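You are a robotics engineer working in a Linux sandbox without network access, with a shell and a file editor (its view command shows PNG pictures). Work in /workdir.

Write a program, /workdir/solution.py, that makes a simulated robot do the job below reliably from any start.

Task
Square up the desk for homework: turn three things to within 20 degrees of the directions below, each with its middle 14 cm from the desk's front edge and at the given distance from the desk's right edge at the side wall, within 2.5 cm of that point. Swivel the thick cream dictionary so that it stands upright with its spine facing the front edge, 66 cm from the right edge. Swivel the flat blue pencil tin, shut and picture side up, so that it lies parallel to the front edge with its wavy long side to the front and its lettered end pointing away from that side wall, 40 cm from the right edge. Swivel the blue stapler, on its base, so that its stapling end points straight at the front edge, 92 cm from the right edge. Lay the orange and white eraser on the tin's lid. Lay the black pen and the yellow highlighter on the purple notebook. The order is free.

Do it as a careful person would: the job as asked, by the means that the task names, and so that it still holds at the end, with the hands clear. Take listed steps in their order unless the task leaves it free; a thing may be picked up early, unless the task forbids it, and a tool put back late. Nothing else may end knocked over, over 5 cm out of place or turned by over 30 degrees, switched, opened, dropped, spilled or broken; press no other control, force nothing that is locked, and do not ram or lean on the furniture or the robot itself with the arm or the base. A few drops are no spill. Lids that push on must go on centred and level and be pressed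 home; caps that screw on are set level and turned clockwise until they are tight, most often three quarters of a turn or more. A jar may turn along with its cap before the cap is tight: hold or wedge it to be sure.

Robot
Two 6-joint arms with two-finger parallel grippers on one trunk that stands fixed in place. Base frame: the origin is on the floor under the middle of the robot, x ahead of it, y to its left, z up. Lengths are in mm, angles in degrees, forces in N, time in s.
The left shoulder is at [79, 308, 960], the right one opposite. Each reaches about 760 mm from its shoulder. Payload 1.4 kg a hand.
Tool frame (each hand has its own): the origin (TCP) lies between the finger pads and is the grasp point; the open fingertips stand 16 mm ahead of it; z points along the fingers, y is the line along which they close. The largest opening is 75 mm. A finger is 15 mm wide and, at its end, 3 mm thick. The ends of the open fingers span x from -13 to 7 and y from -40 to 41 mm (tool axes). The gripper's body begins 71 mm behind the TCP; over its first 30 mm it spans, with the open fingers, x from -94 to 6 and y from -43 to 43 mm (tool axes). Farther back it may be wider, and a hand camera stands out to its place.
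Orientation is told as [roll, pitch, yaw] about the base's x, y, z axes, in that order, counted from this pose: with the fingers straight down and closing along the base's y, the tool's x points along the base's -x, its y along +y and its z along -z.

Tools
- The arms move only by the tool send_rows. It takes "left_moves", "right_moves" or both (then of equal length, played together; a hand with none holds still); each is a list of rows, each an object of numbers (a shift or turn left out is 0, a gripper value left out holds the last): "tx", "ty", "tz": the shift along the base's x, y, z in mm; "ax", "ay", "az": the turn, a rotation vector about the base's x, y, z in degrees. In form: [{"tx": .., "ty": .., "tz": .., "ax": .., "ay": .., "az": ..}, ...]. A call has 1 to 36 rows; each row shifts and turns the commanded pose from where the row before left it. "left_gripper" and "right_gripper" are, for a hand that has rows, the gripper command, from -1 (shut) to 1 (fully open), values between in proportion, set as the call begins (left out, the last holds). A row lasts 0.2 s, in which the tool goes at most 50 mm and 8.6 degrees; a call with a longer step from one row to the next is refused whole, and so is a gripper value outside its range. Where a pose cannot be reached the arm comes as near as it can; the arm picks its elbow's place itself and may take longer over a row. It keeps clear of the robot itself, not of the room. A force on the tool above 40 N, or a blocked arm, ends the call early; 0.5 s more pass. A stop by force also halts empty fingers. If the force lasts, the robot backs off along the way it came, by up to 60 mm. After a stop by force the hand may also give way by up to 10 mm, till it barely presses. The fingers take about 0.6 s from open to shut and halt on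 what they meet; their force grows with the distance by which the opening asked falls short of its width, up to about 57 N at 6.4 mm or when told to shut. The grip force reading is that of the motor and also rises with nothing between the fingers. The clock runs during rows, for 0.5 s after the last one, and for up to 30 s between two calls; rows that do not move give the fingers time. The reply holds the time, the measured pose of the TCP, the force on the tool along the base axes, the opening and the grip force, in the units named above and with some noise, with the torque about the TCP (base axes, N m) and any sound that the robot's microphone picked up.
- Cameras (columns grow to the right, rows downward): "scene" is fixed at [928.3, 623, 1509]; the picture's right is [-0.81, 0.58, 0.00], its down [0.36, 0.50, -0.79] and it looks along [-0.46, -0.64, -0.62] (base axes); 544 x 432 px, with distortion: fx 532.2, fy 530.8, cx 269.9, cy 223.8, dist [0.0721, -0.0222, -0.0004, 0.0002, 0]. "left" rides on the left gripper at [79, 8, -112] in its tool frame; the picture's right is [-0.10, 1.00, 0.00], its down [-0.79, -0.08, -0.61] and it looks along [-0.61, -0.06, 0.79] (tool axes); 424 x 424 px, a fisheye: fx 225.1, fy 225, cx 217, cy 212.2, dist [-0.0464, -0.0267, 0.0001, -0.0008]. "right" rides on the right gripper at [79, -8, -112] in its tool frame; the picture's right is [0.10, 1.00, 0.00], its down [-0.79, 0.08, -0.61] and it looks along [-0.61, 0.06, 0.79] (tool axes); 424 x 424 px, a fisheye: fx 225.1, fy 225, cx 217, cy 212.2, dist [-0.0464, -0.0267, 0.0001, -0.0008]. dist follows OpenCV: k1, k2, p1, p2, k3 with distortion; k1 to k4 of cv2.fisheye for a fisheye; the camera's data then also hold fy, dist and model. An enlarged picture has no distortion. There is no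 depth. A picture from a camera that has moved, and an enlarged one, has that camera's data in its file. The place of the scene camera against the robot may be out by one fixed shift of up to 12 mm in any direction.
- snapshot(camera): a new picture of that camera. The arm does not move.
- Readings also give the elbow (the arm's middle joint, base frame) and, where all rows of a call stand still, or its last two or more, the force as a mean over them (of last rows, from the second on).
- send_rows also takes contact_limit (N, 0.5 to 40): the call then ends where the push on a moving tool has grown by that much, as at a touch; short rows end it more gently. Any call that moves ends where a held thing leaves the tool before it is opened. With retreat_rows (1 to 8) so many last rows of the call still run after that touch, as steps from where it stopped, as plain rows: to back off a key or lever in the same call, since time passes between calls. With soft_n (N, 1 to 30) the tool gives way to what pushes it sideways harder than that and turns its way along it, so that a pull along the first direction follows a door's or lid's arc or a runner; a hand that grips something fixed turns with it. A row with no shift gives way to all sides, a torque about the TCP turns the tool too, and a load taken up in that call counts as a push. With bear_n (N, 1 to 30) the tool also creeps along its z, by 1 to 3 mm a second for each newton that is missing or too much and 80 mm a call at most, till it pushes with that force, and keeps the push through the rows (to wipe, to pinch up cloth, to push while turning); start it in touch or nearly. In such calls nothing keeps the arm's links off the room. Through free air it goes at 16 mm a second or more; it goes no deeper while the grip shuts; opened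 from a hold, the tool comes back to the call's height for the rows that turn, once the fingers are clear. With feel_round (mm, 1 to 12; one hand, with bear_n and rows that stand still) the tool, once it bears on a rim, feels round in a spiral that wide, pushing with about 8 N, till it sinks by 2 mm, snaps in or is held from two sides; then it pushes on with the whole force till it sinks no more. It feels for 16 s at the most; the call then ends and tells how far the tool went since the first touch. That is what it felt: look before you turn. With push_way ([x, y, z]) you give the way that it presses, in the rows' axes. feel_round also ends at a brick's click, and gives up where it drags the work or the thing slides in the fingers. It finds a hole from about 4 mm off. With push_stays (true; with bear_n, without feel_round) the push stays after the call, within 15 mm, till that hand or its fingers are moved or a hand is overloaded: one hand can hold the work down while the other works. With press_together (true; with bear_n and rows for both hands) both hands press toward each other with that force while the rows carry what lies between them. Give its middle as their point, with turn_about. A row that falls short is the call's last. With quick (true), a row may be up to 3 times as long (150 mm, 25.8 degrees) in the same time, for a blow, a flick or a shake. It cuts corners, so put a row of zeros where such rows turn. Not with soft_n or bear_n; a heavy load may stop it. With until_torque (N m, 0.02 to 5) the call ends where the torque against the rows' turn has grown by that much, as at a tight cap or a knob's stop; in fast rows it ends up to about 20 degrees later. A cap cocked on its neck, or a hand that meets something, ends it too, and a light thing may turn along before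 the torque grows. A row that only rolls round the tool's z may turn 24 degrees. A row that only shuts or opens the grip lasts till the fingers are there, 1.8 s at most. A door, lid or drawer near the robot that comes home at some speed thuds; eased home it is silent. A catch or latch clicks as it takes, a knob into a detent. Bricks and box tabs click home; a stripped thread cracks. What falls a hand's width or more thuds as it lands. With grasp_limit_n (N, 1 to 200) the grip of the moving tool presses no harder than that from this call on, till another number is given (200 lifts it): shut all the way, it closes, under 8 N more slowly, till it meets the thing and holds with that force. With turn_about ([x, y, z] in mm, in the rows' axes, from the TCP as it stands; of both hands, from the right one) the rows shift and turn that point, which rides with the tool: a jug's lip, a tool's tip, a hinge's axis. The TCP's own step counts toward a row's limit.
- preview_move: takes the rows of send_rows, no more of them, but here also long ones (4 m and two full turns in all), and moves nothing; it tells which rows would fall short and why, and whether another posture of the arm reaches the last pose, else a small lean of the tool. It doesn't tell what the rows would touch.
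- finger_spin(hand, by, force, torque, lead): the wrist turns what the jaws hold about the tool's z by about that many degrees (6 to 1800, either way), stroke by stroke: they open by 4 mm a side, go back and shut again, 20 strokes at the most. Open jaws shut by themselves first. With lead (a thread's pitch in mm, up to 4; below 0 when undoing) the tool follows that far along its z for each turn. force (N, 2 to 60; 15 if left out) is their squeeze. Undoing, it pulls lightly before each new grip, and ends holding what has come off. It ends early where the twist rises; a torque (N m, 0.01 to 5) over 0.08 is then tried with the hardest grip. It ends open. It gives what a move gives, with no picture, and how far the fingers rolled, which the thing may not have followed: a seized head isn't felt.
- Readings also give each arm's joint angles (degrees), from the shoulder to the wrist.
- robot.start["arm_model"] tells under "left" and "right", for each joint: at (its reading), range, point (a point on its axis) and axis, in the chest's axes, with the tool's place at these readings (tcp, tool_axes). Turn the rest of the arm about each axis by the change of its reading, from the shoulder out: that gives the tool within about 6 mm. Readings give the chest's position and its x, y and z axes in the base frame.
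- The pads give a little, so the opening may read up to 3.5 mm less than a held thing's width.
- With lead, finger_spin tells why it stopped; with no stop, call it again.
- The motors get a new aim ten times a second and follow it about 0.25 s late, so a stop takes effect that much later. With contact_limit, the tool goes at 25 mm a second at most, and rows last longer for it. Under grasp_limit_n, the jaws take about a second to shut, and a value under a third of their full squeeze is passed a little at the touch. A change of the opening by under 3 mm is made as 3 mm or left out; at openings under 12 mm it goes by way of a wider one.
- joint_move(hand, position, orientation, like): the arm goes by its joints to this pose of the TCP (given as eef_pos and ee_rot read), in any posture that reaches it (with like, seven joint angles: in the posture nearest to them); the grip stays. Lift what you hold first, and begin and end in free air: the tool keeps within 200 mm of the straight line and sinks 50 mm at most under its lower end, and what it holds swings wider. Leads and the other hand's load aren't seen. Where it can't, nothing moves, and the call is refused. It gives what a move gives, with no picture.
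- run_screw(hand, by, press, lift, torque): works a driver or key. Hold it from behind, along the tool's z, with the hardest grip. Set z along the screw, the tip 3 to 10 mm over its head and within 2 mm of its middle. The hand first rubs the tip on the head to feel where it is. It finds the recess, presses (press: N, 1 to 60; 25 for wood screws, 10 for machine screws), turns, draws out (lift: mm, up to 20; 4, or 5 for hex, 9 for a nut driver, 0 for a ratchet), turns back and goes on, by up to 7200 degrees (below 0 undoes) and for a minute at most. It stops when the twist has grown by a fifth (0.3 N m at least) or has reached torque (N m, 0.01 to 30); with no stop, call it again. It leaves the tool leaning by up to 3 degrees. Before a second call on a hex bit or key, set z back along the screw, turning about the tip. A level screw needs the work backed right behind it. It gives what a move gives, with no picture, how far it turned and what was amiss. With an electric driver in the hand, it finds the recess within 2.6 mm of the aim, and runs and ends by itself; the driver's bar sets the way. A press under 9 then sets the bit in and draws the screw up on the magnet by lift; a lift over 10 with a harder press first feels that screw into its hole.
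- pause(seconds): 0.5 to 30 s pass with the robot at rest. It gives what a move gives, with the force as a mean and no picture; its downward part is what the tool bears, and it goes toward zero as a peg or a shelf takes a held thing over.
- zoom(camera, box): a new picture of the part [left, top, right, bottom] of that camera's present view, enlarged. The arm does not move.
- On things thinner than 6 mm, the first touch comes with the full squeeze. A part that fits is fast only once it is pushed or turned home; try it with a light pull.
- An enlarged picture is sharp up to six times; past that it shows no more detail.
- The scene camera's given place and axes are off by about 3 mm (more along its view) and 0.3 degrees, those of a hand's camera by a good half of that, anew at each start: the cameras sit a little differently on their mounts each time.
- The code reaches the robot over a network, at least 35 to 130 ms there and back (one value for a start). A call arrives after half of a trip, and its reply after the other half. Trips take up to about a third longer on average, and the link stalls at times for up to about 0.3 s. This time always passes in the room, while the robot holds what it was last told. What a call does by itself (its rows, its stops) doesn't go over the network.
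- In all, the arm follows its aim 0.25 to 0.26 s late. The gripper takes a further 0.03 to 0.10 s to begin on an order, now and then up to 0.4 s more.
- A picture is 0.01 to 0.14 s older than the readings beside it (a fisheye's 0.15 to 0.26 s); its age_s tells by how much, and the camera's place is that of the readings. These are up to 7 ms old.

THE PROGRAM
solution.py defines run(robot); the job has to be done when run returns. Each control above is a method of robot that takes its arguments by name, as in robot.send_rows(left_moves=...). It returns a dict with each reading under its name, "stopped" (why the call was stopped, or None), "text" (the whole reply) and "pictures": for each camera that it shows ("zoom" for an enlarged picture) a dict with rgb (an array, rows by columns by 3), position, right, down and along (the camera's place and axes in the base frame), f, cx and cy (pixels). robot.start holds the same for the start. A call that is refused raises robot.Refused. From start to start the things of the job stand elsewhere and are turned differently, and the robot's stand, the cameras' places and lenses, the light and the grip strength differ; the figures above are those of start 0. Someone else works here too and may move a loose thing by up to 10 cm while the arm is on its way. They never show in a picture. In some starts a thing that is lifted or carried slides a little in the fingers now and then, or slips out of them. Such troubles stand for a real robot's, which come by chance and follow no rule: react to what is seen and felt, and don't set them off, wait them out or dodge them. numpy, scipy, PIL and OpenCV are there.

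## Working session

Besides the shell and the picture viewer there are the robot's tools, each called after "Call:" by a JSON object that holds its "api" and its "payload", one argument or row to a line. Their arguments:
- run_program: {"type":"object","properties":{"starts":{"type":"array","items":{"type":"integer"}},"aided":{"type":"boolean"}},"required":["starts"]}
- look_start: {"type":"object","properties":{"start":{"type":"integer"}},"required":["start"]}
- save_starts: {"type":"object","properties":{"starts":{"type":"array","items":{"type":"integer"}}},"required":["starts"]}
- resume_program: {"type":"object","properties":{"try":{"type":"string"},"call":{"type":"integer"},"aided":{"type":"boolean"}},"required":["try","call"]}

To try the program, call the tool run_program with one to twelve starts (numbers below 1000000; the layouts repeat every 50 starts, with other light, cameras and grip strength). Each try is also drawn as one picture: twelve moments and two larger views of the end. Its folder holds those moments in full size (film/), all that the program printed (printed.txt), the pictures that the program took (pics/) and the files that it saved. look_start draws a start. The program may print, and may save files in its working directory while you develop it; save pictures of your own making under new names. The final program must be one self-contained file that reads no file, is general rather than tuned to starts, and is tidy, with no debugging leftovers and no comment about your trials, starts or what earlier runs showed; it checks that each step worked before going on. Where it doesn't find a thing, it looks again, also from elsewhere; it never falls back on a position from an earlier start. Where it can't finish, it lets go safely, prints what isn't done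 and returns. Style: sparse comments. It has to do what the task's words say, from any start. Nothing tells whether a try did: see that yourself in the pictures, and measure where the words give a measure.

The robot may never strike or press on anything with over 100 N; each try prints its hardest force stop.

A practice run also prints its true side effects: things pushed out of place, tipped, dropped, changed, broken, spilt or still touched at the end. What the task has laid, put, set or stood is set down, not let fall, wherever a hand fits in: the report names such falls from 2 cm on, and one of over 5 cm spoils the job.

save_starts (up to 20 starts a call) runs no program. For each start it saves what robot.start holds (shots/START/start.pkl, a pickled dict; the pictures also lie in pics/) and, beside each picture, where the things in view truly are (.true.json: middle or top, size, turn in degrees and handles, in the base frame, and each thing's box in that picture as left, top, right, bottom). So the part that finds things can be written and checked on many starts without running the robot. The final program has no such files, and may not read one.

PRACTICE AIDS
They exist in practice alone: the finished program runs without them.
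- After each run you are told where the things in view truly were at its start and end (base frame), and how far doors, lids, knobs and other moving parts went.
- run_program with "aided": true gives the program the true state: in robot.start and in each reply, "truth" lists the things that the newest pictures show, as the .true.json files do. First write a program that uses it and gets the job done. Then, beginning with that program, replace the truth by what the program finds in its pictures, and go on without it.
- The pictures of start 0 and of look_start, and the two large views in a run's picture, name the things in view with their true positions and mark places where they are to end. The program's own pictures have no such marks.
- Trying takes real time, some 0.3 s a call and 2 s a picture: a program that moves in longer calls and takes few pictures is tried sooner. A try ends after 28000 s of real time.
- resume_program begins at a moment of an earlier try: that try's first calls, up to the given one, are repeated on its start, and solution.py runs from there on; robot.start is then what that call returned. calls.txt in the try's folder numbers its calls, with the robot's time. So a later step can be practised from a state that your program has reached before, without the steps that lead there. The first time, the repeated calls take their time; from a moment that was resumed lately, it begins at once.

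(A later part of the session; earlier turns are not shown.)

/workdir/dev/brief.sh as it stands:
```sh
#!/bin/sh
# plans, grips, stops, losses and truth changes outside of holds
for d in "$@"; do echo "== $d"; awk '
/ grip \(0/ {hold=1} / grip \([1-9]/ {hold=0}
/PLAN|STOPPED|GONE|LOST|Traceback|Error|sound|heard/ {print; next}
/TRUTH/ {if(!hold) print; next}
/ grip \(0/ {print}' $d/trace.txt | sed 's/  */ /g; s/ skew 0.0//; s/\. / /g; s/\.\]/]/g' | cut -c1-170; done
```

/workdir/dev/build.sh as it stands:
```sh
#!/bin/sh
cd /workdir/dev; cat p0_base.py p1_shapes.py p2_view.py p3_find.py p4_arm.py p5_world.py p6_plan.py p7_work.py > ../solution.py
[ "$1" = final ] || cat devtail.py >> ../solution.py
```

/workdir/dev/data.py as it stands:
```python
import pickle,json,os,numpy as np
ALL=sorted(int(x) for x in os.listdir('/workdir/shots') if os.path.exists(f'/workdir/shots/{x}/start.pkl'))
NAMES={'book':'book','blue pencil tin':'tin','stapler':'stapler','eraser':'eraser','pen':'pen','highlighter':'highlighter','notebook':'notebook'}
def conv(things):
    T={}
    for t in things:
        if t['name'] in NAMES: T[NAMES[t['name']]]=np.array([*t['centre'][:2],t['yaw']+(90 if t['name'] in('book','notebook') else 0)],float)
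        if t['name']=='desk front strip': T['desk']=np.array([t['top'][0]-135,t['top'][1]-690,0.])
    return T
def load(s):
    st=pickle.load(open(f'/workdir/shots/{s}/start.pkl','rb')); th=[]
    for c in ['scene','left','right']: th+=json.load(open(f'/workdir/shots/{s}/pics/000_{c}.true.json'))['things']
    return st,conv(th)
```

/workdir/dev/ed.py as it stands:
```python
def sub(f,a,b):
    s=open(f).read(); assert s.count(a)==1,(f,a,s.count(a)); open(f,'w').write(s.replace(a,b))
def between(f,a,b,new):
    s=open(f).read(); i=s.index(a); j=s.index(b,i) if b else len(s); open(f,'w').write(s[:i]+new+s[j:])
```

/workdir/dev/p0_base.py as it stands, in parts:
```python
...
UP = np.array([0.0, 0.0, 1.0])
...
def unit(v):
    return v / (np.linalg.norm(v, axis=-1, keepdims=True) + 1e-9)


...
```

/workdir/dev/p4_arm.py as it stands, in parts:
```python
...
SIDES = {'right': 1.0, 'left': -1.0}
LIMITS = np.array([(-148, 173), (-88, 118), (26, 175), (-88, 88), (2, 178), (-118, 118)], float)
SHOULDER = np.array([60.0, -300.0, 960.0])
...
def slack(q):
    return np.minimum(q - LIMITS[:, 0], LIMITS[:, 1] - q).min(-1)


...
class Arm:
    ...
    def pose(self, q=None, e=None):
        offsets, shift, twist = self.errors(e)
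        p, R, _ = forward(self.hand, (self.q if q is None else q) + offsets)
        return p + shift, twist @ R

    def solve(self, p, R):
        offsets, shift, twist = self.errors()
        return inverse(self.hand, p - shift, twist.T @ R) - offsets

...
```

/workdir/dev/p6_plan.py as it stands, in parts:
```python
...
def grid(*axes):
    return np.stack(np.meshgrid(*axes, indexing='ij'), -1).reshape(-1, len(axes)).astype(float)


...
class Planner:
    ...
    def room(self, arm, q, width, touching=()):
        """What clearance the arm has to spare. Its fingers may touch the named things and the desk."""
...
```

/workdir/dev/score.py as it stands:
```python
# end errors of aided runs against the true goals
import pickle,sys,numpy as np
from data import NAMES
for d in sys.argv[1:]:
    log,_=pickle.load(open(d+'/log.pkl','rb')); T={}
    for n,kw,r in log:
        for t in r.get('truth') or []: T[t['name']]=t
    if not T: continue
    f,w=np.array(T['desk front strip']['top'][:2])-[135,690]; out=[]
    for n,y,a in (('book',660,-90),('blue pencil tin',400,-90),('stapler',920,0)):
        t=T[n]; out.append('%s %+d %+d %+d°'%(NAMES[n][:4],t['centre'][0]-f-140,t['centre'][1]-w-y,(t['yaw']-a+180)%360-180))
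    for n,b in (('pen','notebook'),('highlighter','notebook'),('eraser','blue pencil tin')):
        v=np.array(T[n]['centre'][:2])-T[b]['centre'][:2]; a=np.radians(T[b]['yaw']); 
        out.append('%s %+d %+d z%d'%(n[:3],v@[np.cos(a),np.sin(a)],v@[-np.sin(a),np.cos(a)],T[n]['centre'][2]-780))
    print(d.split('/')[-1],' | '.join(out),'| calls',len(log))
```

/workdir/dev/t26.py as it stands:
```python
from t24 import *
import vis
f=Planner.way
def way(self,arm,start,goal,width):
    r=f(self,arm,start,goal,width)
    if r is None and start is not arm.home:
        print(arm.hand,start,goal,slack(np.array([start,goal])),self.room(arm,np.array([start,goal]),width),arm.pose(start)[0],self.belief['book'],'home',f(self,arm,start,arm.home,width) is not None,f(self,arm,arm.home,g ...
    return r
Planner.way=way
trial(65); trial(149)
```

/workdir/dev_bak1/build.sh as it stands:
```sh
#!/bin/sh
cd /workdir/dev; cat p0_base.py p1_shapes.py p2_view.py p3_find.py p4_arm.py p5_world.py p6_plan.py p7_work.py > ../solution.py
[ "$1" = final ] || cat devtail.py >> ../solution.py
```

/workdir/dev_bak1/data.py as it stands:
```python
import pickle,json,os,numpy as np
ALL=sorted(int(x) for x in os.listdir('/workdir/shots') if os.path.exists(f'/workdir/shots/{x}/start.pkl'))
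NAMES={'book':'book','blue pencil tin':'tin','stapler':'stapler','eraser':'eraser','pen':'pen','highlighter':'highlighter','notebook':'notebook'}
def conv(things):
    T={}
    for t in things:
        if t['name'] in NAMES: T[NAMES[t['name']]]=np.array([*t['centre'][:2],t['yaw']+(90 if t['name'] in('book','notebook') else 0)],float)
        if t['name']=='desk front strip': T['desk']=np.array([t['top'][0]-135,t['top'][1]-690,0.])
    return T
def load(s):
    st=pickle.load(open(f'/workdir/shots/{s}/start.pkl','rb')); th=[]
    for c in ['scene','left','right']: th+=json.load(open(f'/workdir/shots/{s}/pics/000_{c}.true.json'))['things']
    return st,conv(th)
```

```bash
cd /workdir/dev; export OMP_NUM_THREADS=1 OPENBLAS_NUM_THREADS=1; python3 - <<'E'
from ed import *
between('p6_plan.py',"        nodes = [start, goal, arm.home]","            i, j = np.triu_indices",'''        nodes = [start, goal, arm.home]
        for p, R in (arm.pose(start), arm.pose(goal)):
            inward = unit((SHOULDER * [1, SIDES[arm.hand], 1] - p) * [1, 1, 0])
            lifted = np.array([p + up * UP + back * inward for up, back in grid((50, 130, 220, 300), (0, 80, 170))])
            nodes += list(arm.solve(lifted, np.broadcast_to(R, (len(lifted), 3, 3))))
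        regular, rng = len(nodes), np.random.default_rng(0)
        for end in (start, goal):
            near = end + rng.normal(0, 1, (200, 6)) * np.linspace(4, 20, 200)[:, None]
            nodes += list(near[(slack(near) > 5) & (self.room(arm, near, width) > 15)][::3][:20])
        nodes, t = np.array(nodes), np.linspace(0, 1, 24)[:, None]
        nodes[2:] = np.clip(nodes[2:], LIMITS[:, 0] + 5, LIMITS[:, 1] - 5)
        need = min(3.0, self.room(arm, nodes[:2], width).min() - 3)
        for count in (2, regular, len(nodes)):
''')
E
sed -n '/def way/,$p' p6_plan.py | tail -18; python3 t26.py; (timeout 500 python3 t24.py r 0 266 2 > /tmp/a.txt & timeout 500 python3 t24.py r 1 266 2 > /tmp/b.txt; wait); cat /tmp/a.txt /tmp/b.txt | wc -l; cat /tmp/a.txt /tmp/b.txt | grep -E "FAIL|NOWAY"
```

```text
            nodes += list(near[(slack(near) > 5) & (self.room(arm, near, width) > 15)][::3][:20])
        nodes, t = np.array(nodes), np.linspace(0, 1, 24)[:, None]
        nodes[2:] = np.clip(nodes[2:], LIMITS[:, 0] + 5, LIMITS[:, 1] - 5)
        need = min(3.0, self.room(arm, nodes[:2], width).min() - 3)
        for count in (2, regular, len(nodes)):
            i, j = np.triu_indices(count, 1)
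            room = self.room(arm, nodes[i, None] + t * (nodes[j] - nodes[i])[:, None], width)
            crowding = ramp(-room, -30, 0).mean(1)
            length = (np.abs(nodes[j] - nodes[i]) @ [3, 3, 3, 1, 1, 0.5] + 10) * (1 + 6 * crowding)
            graph = np.zeros((count, count))
            graph[i, j] = np.where(room.min(1) > need, length, 0)
            _, before = shortest_path(graph, directed=False, indices=1, return_predecessors=True)
            if before[0] >= 0 and (count > 2 or room.min() > min(20.0, room[0, 0] - 2, room[0, -1] - 2)):
                visited = [0]
                while visited[-1] != 1:
                    visited.append(before[visited[-1]])
                return nodes[visited]
        return None
65 8 tin [237. 443.] hig:r30(1) sta:l30(2) pen:r35(7) boo:r55(9) era:r45(2) * boo:l40(1) tin:l45(13) boo:l40(0)  9
149 16 tin [221. 454.] hig:r15(1) * era:r35(3) sta:l25(1) boo:l80(7) pen:r40(7) boo:l35(1) tin:l40(3) boo:l35(0)  10
193
78 2 notebook [179. 212.] * hig:r15(0) pen:r20(4) era:r15(1) boo:l45(1) sta:l25(1) FAIL ['tin'] 8
80 4 stapler [245. 931.] hig:r25(1) pen:r25(3) era:r30(3) boo:r65(4) * tin:l35(3) tin:r30(1) FAIL ['stapler'] 7
13 13 pen [102.  81.] hig:r10(1) tin:l35(1) era:r15(1) boo:l35(1) sta:l15(1) * FAIL ['pen'] 7
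15 15 notebook [189. 229.] * hig:r20(1) pen:r25(1) boo:r50(5) sta:l20(1) era:r40(6) FAIL ['tin'] 5
35 16 book [199. 715.] hig:r15(1) tin:r15(3) era:r15(1) sta:l25(1) * pen:r40(8) FAIL ['book'] 10
43 5 notebook [181. 202.] * hig:r20(2) pen:r20(4) era:r25(1) boo:r55(3) sta:l20(1) FAIL ['tin'] 4
85 9 notebook [201. 205.] * hig:r15(1) pen:r35(4) boo:r60(4) era:r40(2) sta:l10(1) FAIL ['tin'] 7
99 4 notebook [200. 214.] * hig:r25(1) pen:r30(1) era:r30(3) boo:r65(4) sta:l45(10) FAIL ['tin'] 5
155 3 notebook [211. 200.] * hig:r25(2) pen:r25(5) era:r30(1) boo:r65(4) sta:l20(1) FAIL ['tin'] 4
```

```bash
cd /workdir/dev; sh build.sh
```

```text
(no output)
```

Call:
{"api": "run_program", "payload": {
  "starts": [50,52,53,54,55,58,59,62,66,67],
  "aided": true
}}

```text
start 50: the program ran to its end; ended at 225 s after 118 calls; force stops 0; side effects: none; picture: runs/012_start50/film.png
truly, at the start (base frame, mm): book middle [553.0, 93.0, 887.0], turned -45.0 degrees; desk front strip top [505.0, 140.0, 780.0], turned -90.0 degrees; stapler middle [484.0, 342.0, 796.0], turned -50.0 degrees; highlighter middle [405.0, -219.0, 788.0], turned -100.0 degrees; notebook middle [578.0, -407.0, 786.0], turned -94.0 degrees; blue pencil tin middle [529.0, -132.0, 791.0], turned -40.0 degrees; eraser middle [395.0, -7.0, 786.0], turned 3.0 degrees; pen middle [414.0, -422.0, 785.0], turned 70.0 degrees; highlighter cap middle [396.0, -267.0, 788.0], turned -101.0 degrees; stapler arm middle [485.0, 341.0, 821.0], turned to -0.0 degrees (shut 0.0, open 9.0); pencil tin lid middle [530.0, -130.0, 804.0], turned to -0.0 degrees (shut 0.0, open 130.0)
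truly, at the end (base frame, mm): book middle [506.0, 109.0, 887.0], turned -90.0 degrees; desk front strip top [505.0, 140.0, 780.0], turned -90.0 degrees; stapler middle [509.0, 361.0, 796.0], turned 0.0 degrees; highlighter middle [581.0, -436.0, 801.0], turned 171.0 degrees; notebook middle [578.0, -408.0, 786.0], turned -94.0 degrees; blue pencil tin middle [509.0, -154.0, 791.0], turned -90.0 degrees; eraser middle [507.0, -145.0, 811.0], turned 90.0 degrees; pen middle [545.0, -376.0, 798.0], turned 160.0 degrees; stapler arm middle [511.0, 361.0, 821.0], turned to -0.0 degrees (shut 0.0, open 9.0); pencil tin lid middle [510.0, -154.0, 804.0], turned to -0.0 degrees (shut 0.0, open 130.0); highlighter cap middle [533.0, -432.0, 801.0], turned 175.0 degrees
truly, parts that move: stapler arm turns from 0 (shut) to 9 (open) degrees: -0 at the start, -0 to -0 on the way, -0 at the end; pencil tin lid turns from 0 (shut) to 130 (open) degrees: -0 at the start, -0 to -0 on the way, -0 at the end; top drawer unit drawer slides from 0 (shut) to 445 (open) mm: 0 at the start, 0 to 0 on the way, 0 at the end; dark brown magazine cover turns from 0 (shut) to 180 (open) degrees: -0 at the start, -0 to -0 on the way, -0 at the end; navy magazine cover turns from 0 (shut) to 180 (open) degrees: -0 at the start, -0 to -0 on the way, -0 at the end; thick reading book cover turns from 0 (shut) to 180 (open) degrees: -0 at the start, -0 to -0 on the way, -0 at the end; backpack zip pull turns from 0 (shut) to 175 (open) degrees: 25 at the start, 25 to 25 on the way, 25 at the end; middle drawer unit drawer slides from 0 (shut) to 445 (open) mm: 0 at the start, 0 to 0 on the way, 0 at the end
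Done.
calls 119 pics 36 cpu 30

start 52: the program ran to its end; ended at 241 s after 135 calls; force stops 0; side effects: none; picture: runs/012_start52/film.png
truly, at the start (base frame, mm): book middle [527.0, 185.0, 887.0], turned -45.0 degrees; desk front strip top [505.0, 140.0, 780.0], turned -90.0 degrees; stapler middle [592.0, 357.0, 796.0], turned -50.0 degrees; highlighter middle [405.0, -219.0, 788.0], turned -100.0 degrees; notebook middle [570.0, -396.0, 786.0], turned 165.0 degrees; blue pencil tin middle [529.0, -132.0, 791.0], turned -40.0 degrees; eraser middle [400.0, 53.0, 786.0], turned 67.0 degrees; pen middle [412.0, -412.0, 785.0], turned -60.0 degrees; highlighter cap middle [396.0, -267.0, 788.0], turned -101.0 degrees; pencil tin lid middle [530.0, -130.0, 804.0], turned to -0.0 degrees (shut 0.0, open 130.0); stapler arm middle [593.0, 356.0, 821.0], turned to -0.0 degrees (shut 0.0, open 9.0)
truly, at the end (base frame, mm): book middle [506.0, 111.0, 887.0], turned -90.0 degrees; desk front strip top [505.0, 140.0, 780.0], turned -90.0 degrees; stapler middle [509.0, 370.0, 796.0], turned 0.0 degrees; highlighter middle [551.0, -373.0, 801.0], turned -117.0 degrees; notebook middle [570.0, -396.0, 786.0], turned 165.0 degrees; blue pencil tin middle [508.0, -150.0, 791.0], turned -89.0 degrees; eraser middle [508.0, -139.0, 811.0], turned 90.0 degrees; pen middle [589.0, -412.0, 798.0], turned 46.0 degrees; stapler arm middle [510.0, 370.0, 821.0], turned to -0.0 degrees (shut 0.0, open 9.0); pencil tin lid middle [510.0, -150.0, 804.0], turned to -0.0 degrees (shut 0.0, open 130.0); highlighter cap middle [527.0, -415.0, 801.0], turned -119.0 degrees
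truly, parts that move: pencil tin lid turns from 0 (shut) to 130 (open) degrees: -0 at the start, -0 to -0 on the way, -0 at the end; stapler arm turns from 0 (shut) to 9 (open) degrees: -0 at the start, -0 to -0 on the way, -0 at the end; top drawer unit drawer slides from 0 (shut) to 445 (open) mm: 0 at the start, 0 to 0 on the way, 0 at the end; dark brown magazine cover turns from 0 (shut) to 180 (open) degrees: -0 at the start, -0 to -0 on the way, -0 at the end; navy magazine cover turns from 0 (shut) to 180 (open) degrees: -0 at the start, -0 to -0 on the way, -0 at the end; thick reading book cover turns from 0 (shut) to 180 (open) degrees: -0 at the start, -0 to -0 on the way, -0 at the end; backpack zip pull turns from 0 (shut) to 175 (open) degrees: 25 at the start, 25 to 25 on the way, 25 at the end; middle drawer unit drawer slides from 0 (shut) to 445 (open) mm: 0 at the start, 0 to 0 on the way, 0 at the end
Done.
calls 136 pics 40 cpu 29

start 53: the program ran to its end; ended at 261 s after 151 calls; force stops 0; side effects: none; picture: runs/012_start53/film.png
truly, at the start (base frame, mm): book middle [663.0, 60.0, 887.0], turned -45.0 degrees; desk front strip top [555.0, 140.0, 780.0], turned -90.0 degrees; stapler middle [543.0, 396.0, 796.0], turned -50.0 degrees; highlighter middle [455.0, -219.0, 788.0], turned -100.0 degrees; notebook middle [605.0, -442.0, 786.0], turned 1.0 degrees; blue pencil tin middle [579.0, -132.0, 791.0], turned -40.0 degrees; eraser middle [496.0, 13.0, 786.0], turned 5.0 degrees; pen middle [466.0, -382.0, 785.0], turned -114.0 degrees; highlighter cap middle [446.0, -267.0, 788.0], turned -101.0 degrees; stapler arm middle [544.0, 395.0, 821.0], turned to -0.0 degrees (shut 0.0, open 9.0); pencil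 tin lid middle [580.0, -130.0, 804.0], turned to -0.0 degrees (shut 0.0, open 130.0)
truly, at the end (base frame, mm): book middle [556.0, 104.0, 887.0], turned -90.0 degrees; desk front strip top [555.0, 140.0, 780.0], turned -90.0 degrees; stapler middle [555.0, 373.0, 796.0], turned 0.0 degrees; highlighter middle [615.0, -414.0, 801.0], turned -61.0 degrees; notebook middle [605.0, -443.0, 786.0], turned 1.0 degrees; blue pencil tin middle [561.0, -156.0, 791.0], turned -90.0 degrees; eraser middle [558.0, -172.0, 811.0], turned -88.0 degrees; pen middle [587.0, -457.0, 798.0], turned 151.0 degrees; pencil tin lid middle [563.0, -155.0, 804.0], turned to -0.0 degrees (shut 0.0, open 130.0); stapler arm middle [557.0, 373.0, 821.0], turned to -0.0 degrees (shut 0.0, open 9.0); highlighter cap middle [567.0, -415.0, 801.0], turned -113.0 degrees
truly, parts that move: stapler arm turns from 0 (shut) to 9 (open) degrees: -0 at the start, -0 to -0 on the way, -0 at the end; pencil tin lid turns from 0 (shut) to 130 (open) degrees: -0 at the start, -0 to -0 on the way, -0 at the end; top drawer unit drawer slides from 0 (shut) to 445 (open) mm: 0 at the start, 0 to 0 on the way, 0 at the end; dark brown magazine cover turns from 0 (shut) to 180 (open) degrees: -0 at the start, -0 to -0 on the way, -0 at the end; navy magazine cover turns from 0 (shut) to 180 (open) degrees: -0 at the start, -0 to -0 on the way, -0 at the end; thick reading book cover turns from 0 (shut) to 180 (open) degrees: -0 at the start, -0 to -0 on the way, -0 at the end; backpack zip pull turns from 0 (shut) to 175 (open) degrees: 25 at the start, 25 to 25 on the way, 25 at the end; document case lid turns from 0 (shut) to 175 (open) degrees: -0 at the start, -0 to -0 on the way, -0 at the end
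Interrupted: the fingers landed on something
Done.
calls 152 pics 46 cpu 32

start 54: the program ran to its end; ended at 258 s after 137 calls; force stops 0; side effects: none; picture: runs/012_start54/film.png
truly, at the start (base frame, mm): book middle [658.0, 73.0, 887.0], turned -45.0 degrees; desk front strip top [555.0, 140.0, 780.0], turned -90.0 degrees; stapler middle [669.0, 442.0, 796.0], turned -50.0 degrees; highlighter middle [455.0, -219.0, 788.0], turned -100.0 degrees; notebook middle [621.0, -415.0, 786.0], turned 55.0 degrees; blue pencil tin middle [596.0, -114.0, 791.0], turned -40.0 degrees; eraser middle [450.0, 89.0, 786.0], turned -81.0 degrees; pen middle [470.0, -400.0, 785.0], turned -90.0 degrees; highlighter cap middle [446.0, -267.0, 788.0], turned -101.0 degrees; pencil tin lid middle [597.0, -112.0, 804.0], turned to -0.0 degrees (shut 0.0, open 130.0); stapler arm middle [670.0, 441.0, 821.0], turned to -0.0 degrees (shut 0.0, open 9.0)
truly, at the end (base frame, mm): book middle [557.0, 103.0, 887.0], turned -90.0 degrees; desk front strip top [555.0, 140.0, 780.0], turned -90.0 degrees; stapler middle [564.0, 370.0, 796.0], turned 0.0 degrees; highlighter middle [614.0, -437.0, 801.0], turned 158.0 degrees; notebook middle [621.0, -416.0, 786.0], turned 55.0 degrees; blue pencil tin middle [562.0, -153.0, 791.0], turned -88.0 degrees; eraser middle [560.0, -146.0, 811.0], turned 107.0 degrees; pen middle [638.0, -393.0, 798.0], turned -35.0 degrees; pencil tin lid middle [564.0, -152.0, 804.0], turned to -0.0 degrees (shut 0.0, open 130.0); stapler arm middle [565.0, 370.0, 821.0], turned to -0.0 degrees (shut 0.0, open 9.0); highlighter cap middle [569.0, -419.0, 801.0], turned 158.0 degrees
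truly, parts that move: pencil tin lid turns from 0 (shut) to 130 (open) degrees: -0 at the start, -0 to -0 on the way, -0 at the end; stapler arm turns from 0 (shut) to 9 (open) degrees: -0 at the start, -0 to -0 on the way, -0 at the end; top drawer unit drawer slides from 0 (shut) to 445 (open) mm: 0 at the start, 0 to 0 on the way, 0 at the end; dark brown magazine cover turns from 0 (shut) to 180 (open) degrees: -0 at the start, -0 to -0 on the way, -0 at the end; navy magazine cover turns from 0 (shut) to 180 (open) degrees: -0 at the start, -0 to -0 on the way, -0 at the end; thick reading book cover turns from 0 (shut) to 180 (open) degrees: -0 at the start, -0 to -0 on the way, -0 at the end; middle drawer unit drawer slides from 0 (shut) to 445 (open) mm: 0 at the start, 0 to 0 on the way, 0 at the end; white basketball magazine cover turns from 0 (shut) to 180 (open) degrees: -0 at the start, -0 to -0 on the way, -0 at the end
Done.
calls 138 pics 42 cpu 32

start 55: the program ran to its end; ended at 224 s after 123 calls; force stops 0; side effects: none; picture: runs/012_start55/film.png
truly, at the start (base frame, mm): book middle [630.0, 12.0, 887.0], turned -45.0 degrees; desk front strip top [555.0, 90.0, 780.0], turned -90.0 degrees; stapler middle [590.0, 258.0, 796.0], turned -50.0 degrees; highlighter middle [455.0, -269.0, 788.0], turned -100.0 degrees; notebook middle [648.0, -465.0, 786.0], turned -172.0 degrees; blue pencil tin middle [579.0, -182.0, 791.0], turned -40.0 degrees; eraser middle [452.0, -11.0, 786.0], turned -91.0 degrees; pen middle [462.0, -433.0, 785.0], turned 61.0 degrees; highlighter cap middle [446.0, -317.0, 788.0], turned -101.0 degrees; pencil tin lid middle [580.0, -180.0, 804.0], turned to -0.0 degrees (shut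 0.0, open 130.0); stapler arm middle [591.0, 257.0, 821.0], turned to -0.0 degrees (shut 0.0, open 9.0)
truly, at the end (base frame, mm): book middle [556.0, 55.0, 887.0], turned -90.0 degrees; desk front strip top [555.0, 90.0, 780.0], turned -90.0 degrees; stapler middle [561.0, 314.0, 796.0], turned 0.0 degrees; highlighter middle [646.0, -434.0, 801.0], turned -170.0 degrees; notebook middle [648.0, -465.0, 786.0], turned -172.0 degrees; blue pencil tin middle [561.0, -203.0, 791.0], turned -82.0 degrees; eraser middle [561.0, -211.0, 811.0], turned -83.0 degrees; pen middle [639.0, -489.0, 798.0], turned -172.0 degrees; pencil tin lid middle [563.0, -202.0, 804.0], turned to -0.0 degrees (shut 0.0, open 130.0); stapler arm middle [562.0, 314.0, 821.0], turned to -0.0 degrees (shut 0.0, open 9.0)
truly, parts that move: pencil tin lid turns from 0 (shut) to 130 (open) degrees: -0 at the start, -0 to -0 on the way, -0 at the end; stapler arm turns from 0 (shut) to 9 (open) degrees: -0 at the start, -0 to -0 on the way, -0 at the end; top drawer unit drawer slides from 0 (shut) to 445 (open) mm: 0 at the start, 0 to 0 on the way, 0 at the end; dark brown magazine cover turns from 0 (shut) to 180 (open) degrees: -0 at the start, -0 to -0 on the way, -0 at the end; navy magazine cover turns from 0 (shut) to 180 (open) degrees: -0 at the start, -0 to -0 on the way, -0 at the end; thick reading book cover turns from 0 (shut) to 180 (open) degrees: -0 at the start, -0 to -0 on the way, -0 at the end; backpack zip pull turns from 0 (shut) to 175 (open) degrees: 25 at the start, 25 to 25 on the way, 25 at the end; document case lid turns from 0 (shut) to 175 (open) degrees: -0 at the start, -0 to -0 on the way, -0 at the end
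Done.
calls 124 pics 36 cpu 25

start 58: the program ran to its end; ended at 229 s after 126 calls; force stops 0; side effects: none; picture: runs/012_start58/film.png
truly, at the start (base frame, mm): book middle [487.0, 113.0, 887.0], turned -45.0 degrees; desk front strip top [555.0, 140.0, 780.0], turned -90.0 degrees; stapler middle [558.0, 483.0, 796.0], turned -50.0 degrees; highlighter middle [455.0, -219.0, 788.0], turned -100.0 degrees; notebook middle [624.0, -438.0, 786.0], turned -80.0 degrees; blue pencil tin middle [579.0, -132.0, 791.0], turned -40.0 degrees; eraser middle [472.0, 7.0, 786.0], turned 177.0 degrees; pen middle [455.0, -376.0, 785.0], turned 92.0 degrees; highlighter cap middle [446.0, -267.0, 788.0], turned -101.0 degrees; pencil tin lid middle [580.0, -130.0, 804.0], turned to -0.0 degrees (shut 0.0, open 130.0); stapler arm middle [559.0, 482.0, 821.0], turned to -0.0 degrees (shut 0.0, open 9.0)
truly, at the end (base frame, mm): book middle [558.0, 108.0, 887.0], turned -83.0 degrees; desk front strip top [555.0, 140.0, 780.0], turned -90.0 degrees; stapler middle [562.0, 368.0, 796.0], turned 0.0 degrees; highlighter middle [627.0, -407.0, 801.0], turned -164.0 degrees; notebook middle [624.0, -440.0, 786.0], turned -79.0 degrees; blue pencil tin middle [556.0, -154.0, 791.0], turned -82.0 degrees; eraser middle [560.0, -140.0, 811.0], turned 98.0 degrees; pen middle [606.0, -461.0, 797.0], turned 161.0 degrees; pencil tin lid middle [558.0, -153.0, 804.0], turned to -0.0 degrees (shut 0.0, open 130.0); stapler arm middle [563.0, 368.0, 821.0], turned to -0.0 degrees (shut 0.0, open 9.0); highlighter cap middle [580.0, -416.0, 801.0], turned -168.0 degrees
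truly, parts that move: pencil tin lid turns from 0 (shut) to 130 (open) degrees: -0 at the start, -0 to -0 on the way, -0 at the end; stapler arm turns from 0 (shut) to 9 (open) degrees: -0 at the start, -0 to -0 on the way, -0 at the end; top drawer unit drawer slides from 0 (shut) to 445 (open) mm: 0 at the start, 0 to 0 on the way, 0 at the end; dark brown magazine cover turns from 0 (shut) to 180 (open) degrees: -0 at the start, -0 to -0 on the way, -0 at the end; navy magazine cover turns from 0 (shut) to 180 (open) degrees: -0 at the start, -0 to -0 on the way, -0 at the end; thick reading book cover turns from 0 (shut) to 180 (open) degrees: -0 at the start, -0 to -0 on the way, -0 at the end; backpack zip pull turns from 0 (shut) to 175 (open) degrees: 25 at the start, 25 to 25 on the way, 25 at the end; document case lid turns from 0 (shut) to 175 (open) degrees: -0 at the start, -0 to -0 on the way, -0 at the end
Done.
calls 127 pics 36 cpu 28

start 59: the program ran to its end; ended at 216 s after 120 calls; force stops 0; side effects: none; picture: runs/012_start59/film.png
truly, at the start (base frame, mm): book middle [517.0, 70.0, 887.0], turned -45.0 degrees; desk front strip top [505.0, 140.0, 780.0], turned -90.0 degrees; stapler middle [443.0, 334.0, 796.0], turned -50.0 degrees; highlighter middle [405.0, -219.0, 788.0], turned -100.0 degrees; notebook middle [565.0, -431.0, 786.0], turned 180.0 degrees; blue pencil tin middle [549.0, -122.0, 791.0], turned -40.0 degrees; eraser middle [399.0, 49.0, 786.0], turned -108.0 degrees; pen middle [437.0, -396.0, 785.0], turned -90.0 degrees; highlighter cap middle [396.0, -267.0, 788.0], turned -101.0 degrees; stapler arm middle [444.0, 333.0, 821.0], turned to -0.0 degrees (shut 0.0, open 9.0); pencil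 tin lid middle [550.0, -120.0, 804.0], turned to -0.0 degrees (shut 0.0, open 130.0)
truly, at the end (base frame, mm): book middle [507.0, 106.0, 887.0], turned -90.0 degrees; desk front strip top [505.0, 140.0, 780.0], turned -90.0 degrees; stapler middle [511.0, 366.0, 796.0], turned -1.0 degrees; highlighter middle [535.0, -419.0, 801.0], turned -84.0 degrees; notebook middle [564.0, -431.0, 786.0], turned -180.0 degrees; blue pencil tin middle [514.0, -150.0, 791.0], turned -90.0 degrees; eraser middle [513.0, -160.0, 811.0], turned -90.0 degrees; pen middle [590.0, -429.0, 798.0], turned -75.0 degrees; stapler arm middle [512.0, 366.0, 821.0], turned to -0.0 degrees (shut 0.0, open 9.0); pencil tin lid middle [516.0, -150.0, 804.0], turned to -0.0 degrees (shut 0.0, open 130.0); highlighter cap middle [535.0, -468.0, 801.0], turned -90.0 degrees
truly, parts that move: stapler arm turns from 0 (shut) to 9 (open) degrees: -0 at the start, -0 to -0 on the way, -0 at the end; pencil tin lid turns from 0 (shut) to 130 (open) degrees: -0 at the start, -0 to -0 on the way, -0 at the end; top drawer unit drawer slides from 0 (shut) to 445 (open) mm: 0 at the start, 0 to 0 on the way, 0 at the end; dark brown magazine cover turns from 0 (shut) to 180 (open) degrees: -0 at the start, -0 to -0 on the way, -0 at the end; navy magazine cover turns from 0 (shut) to 180 (open) degrees: -0 at the start, -0 to -0 on the way, -0 at the end; thick reading book cover turns from 0 (shut) to 180 (open) degrees: -0 at the start, -0 to -0 on the way, -0 at the end; middle drawer unit drawer slides from 0 (shut) to 445 (open) mm: 0 at the start, 0 to 0 on the way, 0 at the end; backpack zip pull turns from 0 (shut) to 175 (open) degrees: 25 at the start, 25 to 25 on the way, 25 at the end
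Done.
calls 121 pics 36 cpu 28

start 62: the program ran to its end; ended at 213 s after 126 calls; force stops 0; side effects: none; picture: runs/012_start62/film.png
truly, at the start (base frame, mm): book middle [651.0, 174.0, 887.0], turned -45.0 degrees; desk front strip top [555.0, 140.0, 780.0], turned -90.0 degrees; stapler middle [540.0, 330.0, 796.0], turned -50.0 degrees; highlighter middle [455.0, -219.0, 788.0], turned -100.0 degrees; notebook middle [615.0, -406.0, 786.0], turned -178.0 degrees; blue pencil tin middle [599.0, -181.0, 791.0], turned -40.0 degrees; eraser middle [541.0, -3.0, 786.0], turned 23.0 degrees; pen middle [482.0, -441.0, 785.0], turned -113.0 degrees; highlighter cap middle [446.0, -267.0, 788.0], turned -101.0 degrees; stapler arm middle [541.0, 329.0, 821.0], turned to -0.0 degrees (shut 0.0, open 9.0); pencil tin lid middle [600.0, -179.0, 804.0], turned to -0.0 degrees (shut 0.0, open 130.0)
truly, at the end (base frame, mm): book middle [566.0, 113.0, 887.0], turned -90.0 degrees; desk front strip top [555.0, 140.0, 780.0], turned -90.0 degrees; stapler middle [560.0, 370.0, 796.0], turned 0.0 degrees; highlighter middle [616.0, -370.0, 801.0], turned -175.0 degrees; notebook middle [615.0, -407.0, 786.0], turned -178.0 degrees; blue pencil tin middle [560.0, -144.0, 791.0], turned -83.0 degrees; eraser middle [564.0, -151.0, 811.0], turned -82.0 degrees; pen middle [608.0, -437.0, 798.0], turned 2.0 degrees; pencil tin lid middle [561.0, -143.0, 804.0], turned to -0.0 degrees (shut 0.0, open 130.0); stapler arm middle [562.0, 370.0, 821.0], turned to -0.0 degrees (shut 0.0, open 9.0); highlighter cap middle [567.0, -372.0, 801.0], turned -177.0 degrees
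truly, parts that move: stapler arm turns from 0 (shut) to 9 (open) degrees: -0 at the start, -0 to -0 on the way, -0 at the end; pencil tin lid turns from 0 (shut) to 130 (open) degrees: -0 at the start, -0 to -0 on the way, -0 at the end; top drawer unit drawer slides from 0 (shut) to 445 (open) mm: 0 at the start, 0 to 0 on the way, 0 at the end; dark brown magazine cover turns from 0 (shut) to 180 (open) degrees: -0 at the start, -0 to -0 on the way, -0 at the end; navy magazine cover turns from 0 (shut) to 180 (open) degrees: -0 at the start, -0 to -0 on the way, -0 at the end; thick reading book cover turns from 0 (shut) to 180 (open) degrees: -0 at the start, -0 to -0 on the way, -0 at the end; backpack zip pull turns from 0 (shut) to 175 (open) degrees: 25 at the start, 25 to 25 on the way, 25 at the end; green exercise book cover turns from 0 (shut) to 180 (open) degrees: -0 at the start, -0 to -0 on the way, -0 at the end
Done.
calls 127 pics 37 cpu 25

start 66: the program ran to its end; ended at 217 s after 119 calls; force stops 0; side effects: none; picture: runs/012_start66/film.png
truly, at the start (base frame, mm): book middle [610.0, 99.0, 887.0], turned -45.0 degrees; desk front strip top [505.0, 140.0, 780.0], turned -90.0 degrees; stapler middle [595.0, 266.0, 796.0], turned -50.0 degrees; highlighter middle [405.0, -219.0, 788.0], turned -100.0 degrees; notebook middle [583.0, -386.0, 786.0], turned 180.0 degrees; blue pencil tin middle [529.0, -132.0, 791.0], turned -40.0 degrees; eraser middle [419.0, 3.0, 786.0], turned -163.0 degrees; pen middle [427.0, -375.0, 785.0], turned 95.0 degrees; highlighter cap middle [396.0, -267.0, 788.0], turned -101.0 degrees; pencil tin lid middle [530.0, -130.0, 804.0], turned to -0.0 degrees (shut 0.0, open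 130.0); stapler arm middle [596.0, 265.0, 821.0], turned to -0.0 degrees (shut 0.0, open 9.0)
truly, at the end (base frame, mm): book middle [513.0, 103.0, 887.0], turned -90.0 degrees; desk front strip top [505.0, 140.0, 780.0], turned -90.0 degrees; stapler middle [515.0, 360.0, 796.0], turned -1.0 degrees; highlighter middle [551.0, -378.0, 801.0], turned -85.0 degrees; notebook middle [583.0, -386.0, 786.0], turned 180.0 degrees; blue pencil tin middle [507.0, -155.0, 791.0], turned -90.0 degrees; eraser middle [506.0, -163.0, 811.0], turned -91.0 degrees; pen middle [593.0, -367.0, 798.0], turned 104.0 degrees; pencil tin lid middle [509.0, -155.0, 804.0], turned to -0.0 degrees (shut 0.0, open 130.0); stapler arm middle [517.0, 360.0, 821.0], turned to -0.0 degrees (shut 0.0, open 9.0); highlighter cap middle [551.0, -427.0, 801.0], turned -89.0 degrees
truly, parts that move: pencil tin lid turns from 0 (shut) to 130 (open) degrees: -0 at the start, -0 to -0 on the way, -0 at the end; stapler arm turns from 0 (shut) to 9 (open) degrees: -0 at the start, -0 to -0 on the way, -0 at the end; top drawer unit drawer slides from 0 (shut) to 445 (open) mm: 0 at the start, 0 to 0 on the way, 0 at the end; dark brown magazine cover turns from 0 (shut) to 180 (open) degrees: -0 at the start, -0 to -0 on the way, -0 at the end; navy magazine cover turns from 0 (shut) to 180 (open) degrees: -0 at the start, -0 to -0 on the way, -0 at the end; thick reading book cover turns from 0 (shut) to 180 (open) degrees: -0 at the start, -0 to -0 on the way, -0 at the end; middle drawer unit drawer slides from 0 (shut) to 445 (open) mm: 0 at the start, 0 to 0 on the way, 0 at the end; white basketball magazine cover turns from 0 (shut) to 180 (open) degrees: -0 at the start, -0 to -0 on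 the way, -0 at the end
Done.
calls 120 pics 36 cpu 29

start 67: the program ran to its end; ended at 218 s after 117 calls; force stops 0; side effects: none; picture: runs/012_start67/film.png
truly, at the start (base frame, mm): book middle [457.0, 198.0, 887.0], turned -45.0 degrees; desk front strip top [455.0, 140.0, 780.0], turned -90.0 degrees; stapler middle [455.0, 458.0, 796.0], turned -50.0 degrees; highlighter middle [355.0, -219.0, 788.0], turned -100.0 degrees; notebook middle [540.0, -390.0, 786.0], turned -90.0 degrees; blue pencil tin middle [479.0, -132.0, 791.0], turned -40.0 degrees; eraser middle [346.0, 36.0, 786.0], turned 46.0 degrees; pen middle [367.0, -453.0, 785.0], turned -56.0 degrees; highlighter cap middle [346.0, -267.0, 788.0], turned -101.0 degrees; stapler arm middle [456.0, 457.0, 821.0], turned to -0.0 degrees (shut 0.0, open 9.0); pencil tin lid middle [480.0, -130.0, 804.0], turned to -0.0 degrees (shut 0.0, open 130.0)
truly, at the end (base frame, mm): book middle [458.0, 114.0, 887.0], turned -90.0 degrees; desk front strip top [455.0, 140.0, 780.0], turned -90.0 degrees; stapler middle [460.0, 364.0, 796.0], turned 0.0 degrees; highlighter middle [547.0, -363.0, 801.0], turned -178.0 degrees; notebook middle [540.0, -391.0, 786.0], turned -90.0 degrees; blue pencil tin middle [462.0, -150.0, 791.0], turned -90.0 degrees; eraser middle [461.0, -144.0, 811.0], turned 90.0 degrees; pen middle [542.0, -423.0, 797.0], turned -1.0 degrees; pencil tin lid middle [464.0, -150.0, 804.0], turned to -0.0 degrees (shut 0.0, open 130.0); stapler arm middle [461.0, 364.0, 821.0], turned to -0.0 degrees (shut 0.0, open 9.0); highlighter cap middle [499.0, -363.0, 801.0], turned -179.0 degrees
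truly, parts that move: stapler arm turns from 0 (shut) to 9 (open) degrees: -0 at the start, -0 to -0 on the way, -0 at the end; pencil tin lid turns from 0 (shut) to 130 (open) degrees: -0 at the start, -0 to -0 on the way, -0 at the end; top drawer unit drawer slides from 0 (shut) to 445 (open) mm: 0 at the start, 0 to 0 on the way, 0 at the end; dark brown magazine cover turns from 0 (shut) to 180 (open) degrees: -0 at the start, -0 to -0 on the way, -0 at the end; navy magazine cover turns from 0 (shut) to 180 (open) degrees: -0 at the start, -0 to -0 on the way, -0 at the end; white basketball magazine cover turns from 0 (shut) to 180 (open) degrees: -0 at the start, -0 to -0 on the way, -0 at the end; thick reading book cover turns from 0 (shut) to 180 (open) degrees: -0 at the start, -0 to -0 on the way, -0 at the end; backpack zip pull turns from 0 (shut) to 175 (open) degrees: 25 at the start, 25 to 25 on the way, 25 at the end
Done.
calls 118 pics 36 cpu 28
```

```bash
cd /workdir/dev; python3 score.py ../runs/012_*; cd ..; sh dev/brief.sh runs/012_* | grep -v "^[0-9]* grip\|look scene.*LOST \['eraser'\]\|PLAN none \[\]" | awk '/==/{print;next} /PLAN/{c[$3]++; if(prev==$3)print; prev=$3; next} {print}' | cut -c1-140
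```

```text
012_start50 book -4 -1 +0° | tin -1 -4 +0° | stap -1 -9 +0° | pen -29 -35 z18 | hig +27 +4 z21 | era -9 -1 z31 | calls 119
012_start52 book -4 +1 +0° | tin -2 +0 +1° | stap -1 +0 +0° | pen -22 +10 z18 | hig +24 -17 z21 | era -10 +0 z31 | calls 136
012_start53 book -4 -6 +0° | tin +1 -6 +0° | stap -5 +3 +0° | pen -18 -13 z18 | hig +10 +28 z21 | era +16 -3 z31 | calls 152
012_start54 book -3 -7 +0° | tin +2 -3 +2° | stap +4 +0 +0° | pen +28 +0 z18 | hig -21 -6 z21 | era -7 -1 z31 | calls 138
012_start55 book -4 -5 +0° | tin +1 -3 +8° | stap +1 -6 +0° | pen +12 +22 z18 | hig -2 -30 z21 | era +7 -1 z31 | calls 124
012_start58 book -2 -2 +7° | tin -4 -4 +8° | stap +2 -2 +0° | pen +17 -21 z17 | hig -31 +9 z21 | era -13 +5 z31 | calls 127
012_start59 book -3 -4 +0° | tin +4 +0 +0° | stap +1 -4 -1° | pen -26 -1 z18 | hig +29 -12 z21 | era +10 -1 z31 | calls 121
012_start62 book +6 +3 +0° | tin +0 +6 +7° | stap +0 +0 +0° | pen +8 +29 z18 | hig -2 -36 z21 | era +7 +3 z31 | calls 127
012_start66 book +3 -7 +0° | tin -3 -5 +0° | stap +5 -10 -1° | pen -9 -19 z18 | hig +32 -7 z21 | era +8 -1 z31 | calls 120
012_start67 book -2 +4 +0° | tin +2 +0 +0° | stap +0 -6 +0° | pen +32 +1 z17 | hig -28 +7 z21 | era -6 +0 z31 | calls 118
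== runs/012_start50
67 TRUTH eraser [395 -7 786 3] -> [396 -5 786 3]
== runs/012_start52
15 TRUTH highlighter [ 405 -219 788 -100] -> [ 403 -218 789 -5]
32 TRUTH pen [ 412 -412 785 -60] -> [ 414 -412 785 -60]
68 TRUTH eraser [400 53 786 67] -> [396 55 786 67]
96 PLAN book left lean 35 tip [ 0 0 175] cost 0.3 [528.3 114.6 5 0 ] -> [509.5 103.8 0 0 ]
== runs/012_start53
85 PLAN pen right lean 30 tip [0 0 0] cost 6.5 [ 472.8 -366.1 67 0 ] -> [ 595.9 -460.2 -28.7 13 ]
95 TRUTH pen [ 466 -382 785 -114] -> [ 468 -383 785 -114]
114 TRUTH tin [ 579 -132 791 -40] -> [ 581 -131 791 -41]
119 PLAN tin right lean 35 tip [25 2 5] cost 2.0 [ 502.9 -163.7 -90.6 0 ] -> [ 562.9 -144.4 -90.1 0 ]
130 PLAN tin right lean 35 tip [25 2 5] cost 2.2 [ 503 -162.5 -90.6 0 ] -> [ 563.1 -144.1 -90 0 ]
== runs/012_start54
50 GONE {'eraser'}
52 TRUTH eraser [450 89 786 -81] -> [453 90 786 -80]
93 GONE {'stapler'}
95 TRUTH stapler [669 442 796 -50] -> [674 444 796 -39]
113 TRUTH tin [ 596 -115 791 -40] -> [ 595 -117 791 -39]
118 PLAN tin right lean 30 tip [-60 2 5] cost 1.4 [ 519 -109.1 -64.6 0 ] -> [ 562.3 -142.6 -89.7 0 ]
== runs/012_start55
16 TRUTH highlighter [ 455 -269 788 -100] -> [ 453 -268 788 167]
109 TRUTH pen [ 462 -433 785 61] -> [ 460 -433 785 72]
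== runs/012_start58
16 TRUTH highlighter [ 455 -219 788 -100] -> [ 461 -219 789 1]
34 TRUTH pen [ 455 -376 785 92] -> [ 458 -376 784 92]
96 TRUTH eraser [472 7 786 177] -> [472 9 786 177]
== runs/012_start59
34 TRUTH pen [ 437 -396 785 -90] -> [ 440 -396 785 -90]
== runs/012_start62
16 TRUTH highlighter [ 455 -219 788 -100] -> [ 457 -219 789 170]
109 TRUTH tin [ 599 -183 791 -40] -> [ 596 -185 791 -41]
112 TRUTH tin [ 595 -185 791 -42] -> [ 597 -184 791 -40]
112 TRUTH eraser [ 606 -185 811 -41] -> [ 607 -183 811 -39]
115 TRUTH tin [ 598 -183 791 -40] -> [ 599 -181 791 -38]
== runs/012_start66
== runs/012_start67
34 TRUTH pen [ 367 -453 785 -56] -> [ 365 -454 784 -56]
```

```bash
cd /workdir; t(){ echo "-- $1"; awk -v a=$2 -v b=$3 '$1>=a && $1<=b' runs/012_start$1/trace.txt | sed 's/  */ /g; s/dq \[[^]]*\]//; s/\. / /g' | cut -c1-150; }; t 53 80 86; t 53 119 131; t 62 104 117; t 52 74 74; t 54 48 52; t 54 88 96
```

```text
-- 53
80 look right des:0.98/77 boo:0.80/6 not:0.95/72 tin:1.00/8 hig:0.83/34 pen*:0.71/52 era:0.97/12 [ 469.6 -375 66.9 0 ] dz 81.5
81 move r 4 err [ 1.2 -1.3 0.6]  F [-4 2 1.] w 26.9 
82 look right des:0.94/66 boo:0.84/6 not:0.90/74 tin:0.97/11 hig:0.83/37 pen*:0.81/38 era:0.82/6 [ 407.2 -314.6 88.8 0 ] dz 35.1
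83 move r 1 err [-0 0 0.]  F [ 0 -0 0.] w 26.9 
84 move r 3 err [-1.3 1.3 -1.4]  F [ 5 -1 0.] w 26.9 
85 look right des:0.99/77 boo:0.84/6 not:0.96/73 tin:1.00/8 hig:0.85/34 pen*:0.75/50 era:0.99/12 [ 472.8 -366.1 67 0 ] dz 79.0
85 PLAN pen right lean 30 tip [0 0 0.] skew 0.0 cost 6.5 [ 472.8 -366.1 67 0 ] -> [ 595.9 -460.2 -28.7 13 ]
86 move r 4 err [0.1 0.1 1.9]  F [-4 3 -0.] w 26.9 
-- 53
119 look right des:0.87/68 tin*:0.98/110 era:0.90/36 [ 502.9 -163.7 -90.6 0 ] dz 95.1
119 PLAN tin right lean 35 tip [25 2 5.] skew 0.0 cost 2.0 [ 502.9 -163.7 -90.6 0 ] -> [ 562.9 -144.4 -90.1 0 ]
120 move r 12 err [ 3.2 -1 0.8]  F [6 0 0.] w 74.9 
121 look right des:0.79/63 boo:0.78/47 tin*:0.95/104 era:0.94/25 [ 503 -163.2 -90.7 0 ] dz 97.4
122 move r 4 err [ 2.3 -0 2.2]  F [-6 -1 0.] w 74.9 
123 look right des:0.80/53 boo:0.88/38 tin*:0.94/110 era:0.98/24 [ 502.5 -161.5 -90.6 0 ] dz 52.1
124 move r 1 err [-3.1 -0.6 -2.9]  F [ 1 -0 1.] w 74.9 
125 move r 1 err [3.3 0.2 2.2]  F [ 2 -0 -1.] w 74.9 
126 move r 1 err [ 0.3 -0.6 -0.9]  F [ 6 -1 -0.] w 74.9 
127 move r 3 err [ 0.9 0.1 10.2]  F [ 1 -1 4.] w 74.9 
128 move r 2 err [-1.5 -0.1 -0.7]  F [-4 0 -1.] w 74.9 
129 move r 3 err [-2.2 0.6 -0.6]  F [ 6 1 -0.] w 74.9 
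130 look right des:0.82/63 boo:0.79/44 tin*:0.96/103 era:0.96/25 [ 503 -162.5 -90.6 0 ] dz 94.1
130 PLAN tin right lean 35 tip [25 2 5.] skew 0.0 cost 2.2 [ 503 -162.5 -90.6 0 ] -> [ 563.1 -144.1 -90 0 ]
131 move r 1 err [ 0.9 -0.8 1.3]  F [-4 1 0.] w 74.9 
-- 62
104 move l 11 err [-0.7 -1.2 1.4]  F [3 1 1.] w 74.5 
105 move r 16 err [4.4 0.7 5 ]  F [-9 -1 -0.] w 74.9 
106 look right not:0.93/80 tin*:0.97/88 hig:0.98/48 pen:0.93/39 era:0.80/39 [ 599.3 -186.3 319.9 0 ] dz 97.6
107 move r 4 err [ 0.1 -0.1 0.6]  F [-13 -2 0.] w 74.9 
108 look right not:0.83/64 tin*:0.96/109 hig:0.90/48 pen:0.90/22 era:0.89/58 [ 600 -187.1 319.8 0 ] dz 49.2
109 TRUTH tin [ 599 -183 791 -40.] -> [ 596 -185 791 -41.]
109 move r 1 err [-13.1 -1.7 -23 ]  F [7 2 0.] w 74.9 
110 move r 1 err [-12.3 -3.4 -11.8]  F [-2 -0 -1.] w 74.9 
111 move r 1 err [ -9.1 -1.5 -17.9]  F [-3 -1 -0.] w 74.9 
112 TRUTH tin [ 595 -185 791 -42.] -> [ 597 -184 791 -40.]
112 TRUTH eraser [ 606 -185 811 -41.] -> [ 607 -183 811 -39.]
112 move r 2 err [3.5 0.7 3.1]  F [ 9 3 -1.] w 74.9 
113 move r 2 err [4.3 0.6 5.1]  F [-2 -0 -1.] w 74.9 
114 look right not:0.72/38 tin:0.88/107 hig:0.88/45 era:0.87/64 dz 23.7
115 TRUTH tin [ 598 -183 791 -40.] -> [ 599 -181 791 -38.]
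115 grip (0, 25) 64.7 22.1
116 TRUTH tin [ 599 -181 791 -38.] -> [ 565 -147 792 -83.]
116 TRUTH eraser [ 609 -181 811 -37.] -> [ 572 -153 812 -82.]
116 move r 30 err [ 6.6 -0.6 8.1]  F [ 2 -2 -0.] w 64.4 
117 TRUTH tin [ 565 -147 792 -83.] -> [ 560 -144 792 -83.]
117 TRUTH eraser [ 572 -153 812 -82.] -> [ 566 -151 813 -82.]
117 move r 6 err [7.4 1.4 9.4]  F [-13 -5 -1.] w 64.4 
-- 52
74 move r 3 err [0.1 0 0.3]  F [-1 -0 -1.] w 41.4 
-- 54
48 move r 4 err [1.2 0.5 8.6]  F [-1 -2 3.] w 40.9 
49 move r 1 err [0 0.8 3.3]  F [ 1 -0 2.] w 40.7 
50 GONE {'eraser'}
50 look right des:0.99/53 sta:0.74/12 era:0.31/29 dz 17.7
51 look scene des:1.00/83 boo:0.76/258 tin:0.99/16 [450.3 104.3 99.9 0 ] 
52 TRUTH eraser [450 89 786 -81.] -> [453 90 786 -80.]
52 grip (0, 25) 21.2 21.4
-- 54
88 move l 1 err [-6 -1.2 -7.3]  F [-4 -2 -2.] w 75.1 
89 move l 1 err [ 4.3 -0.3 7.4]  F [-7 -3 -1.] w 75.1 
90 move l 1 err [-2 -0 -3.1]  F [-1 -2 1.] w 75.1 
91 move l 3 err [ 1.1 -0.8 -2.4]  F [8 3 1.] w 75.1 
92 move l 6 err [0.6 0.7 1.6]  F [ 0 -0 1.] w 75.1 
93 GONE {'stapler'}
93 look left boo:0.59/45 sta:0.00/49 dz 17.4
94 look scene des:1.00/61 boo:0.89/99 sta*:0.85/60 [670 449.6 309.6 0 ] 
95 TRUTH stapler [669 442 796 -50.] -> [674 444 796 -39.]
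95 grip (0, 25) 40.0 25.6
96 TRUTH stapler [674 444 796 -39.] -> [628 415 797 -13.]
```

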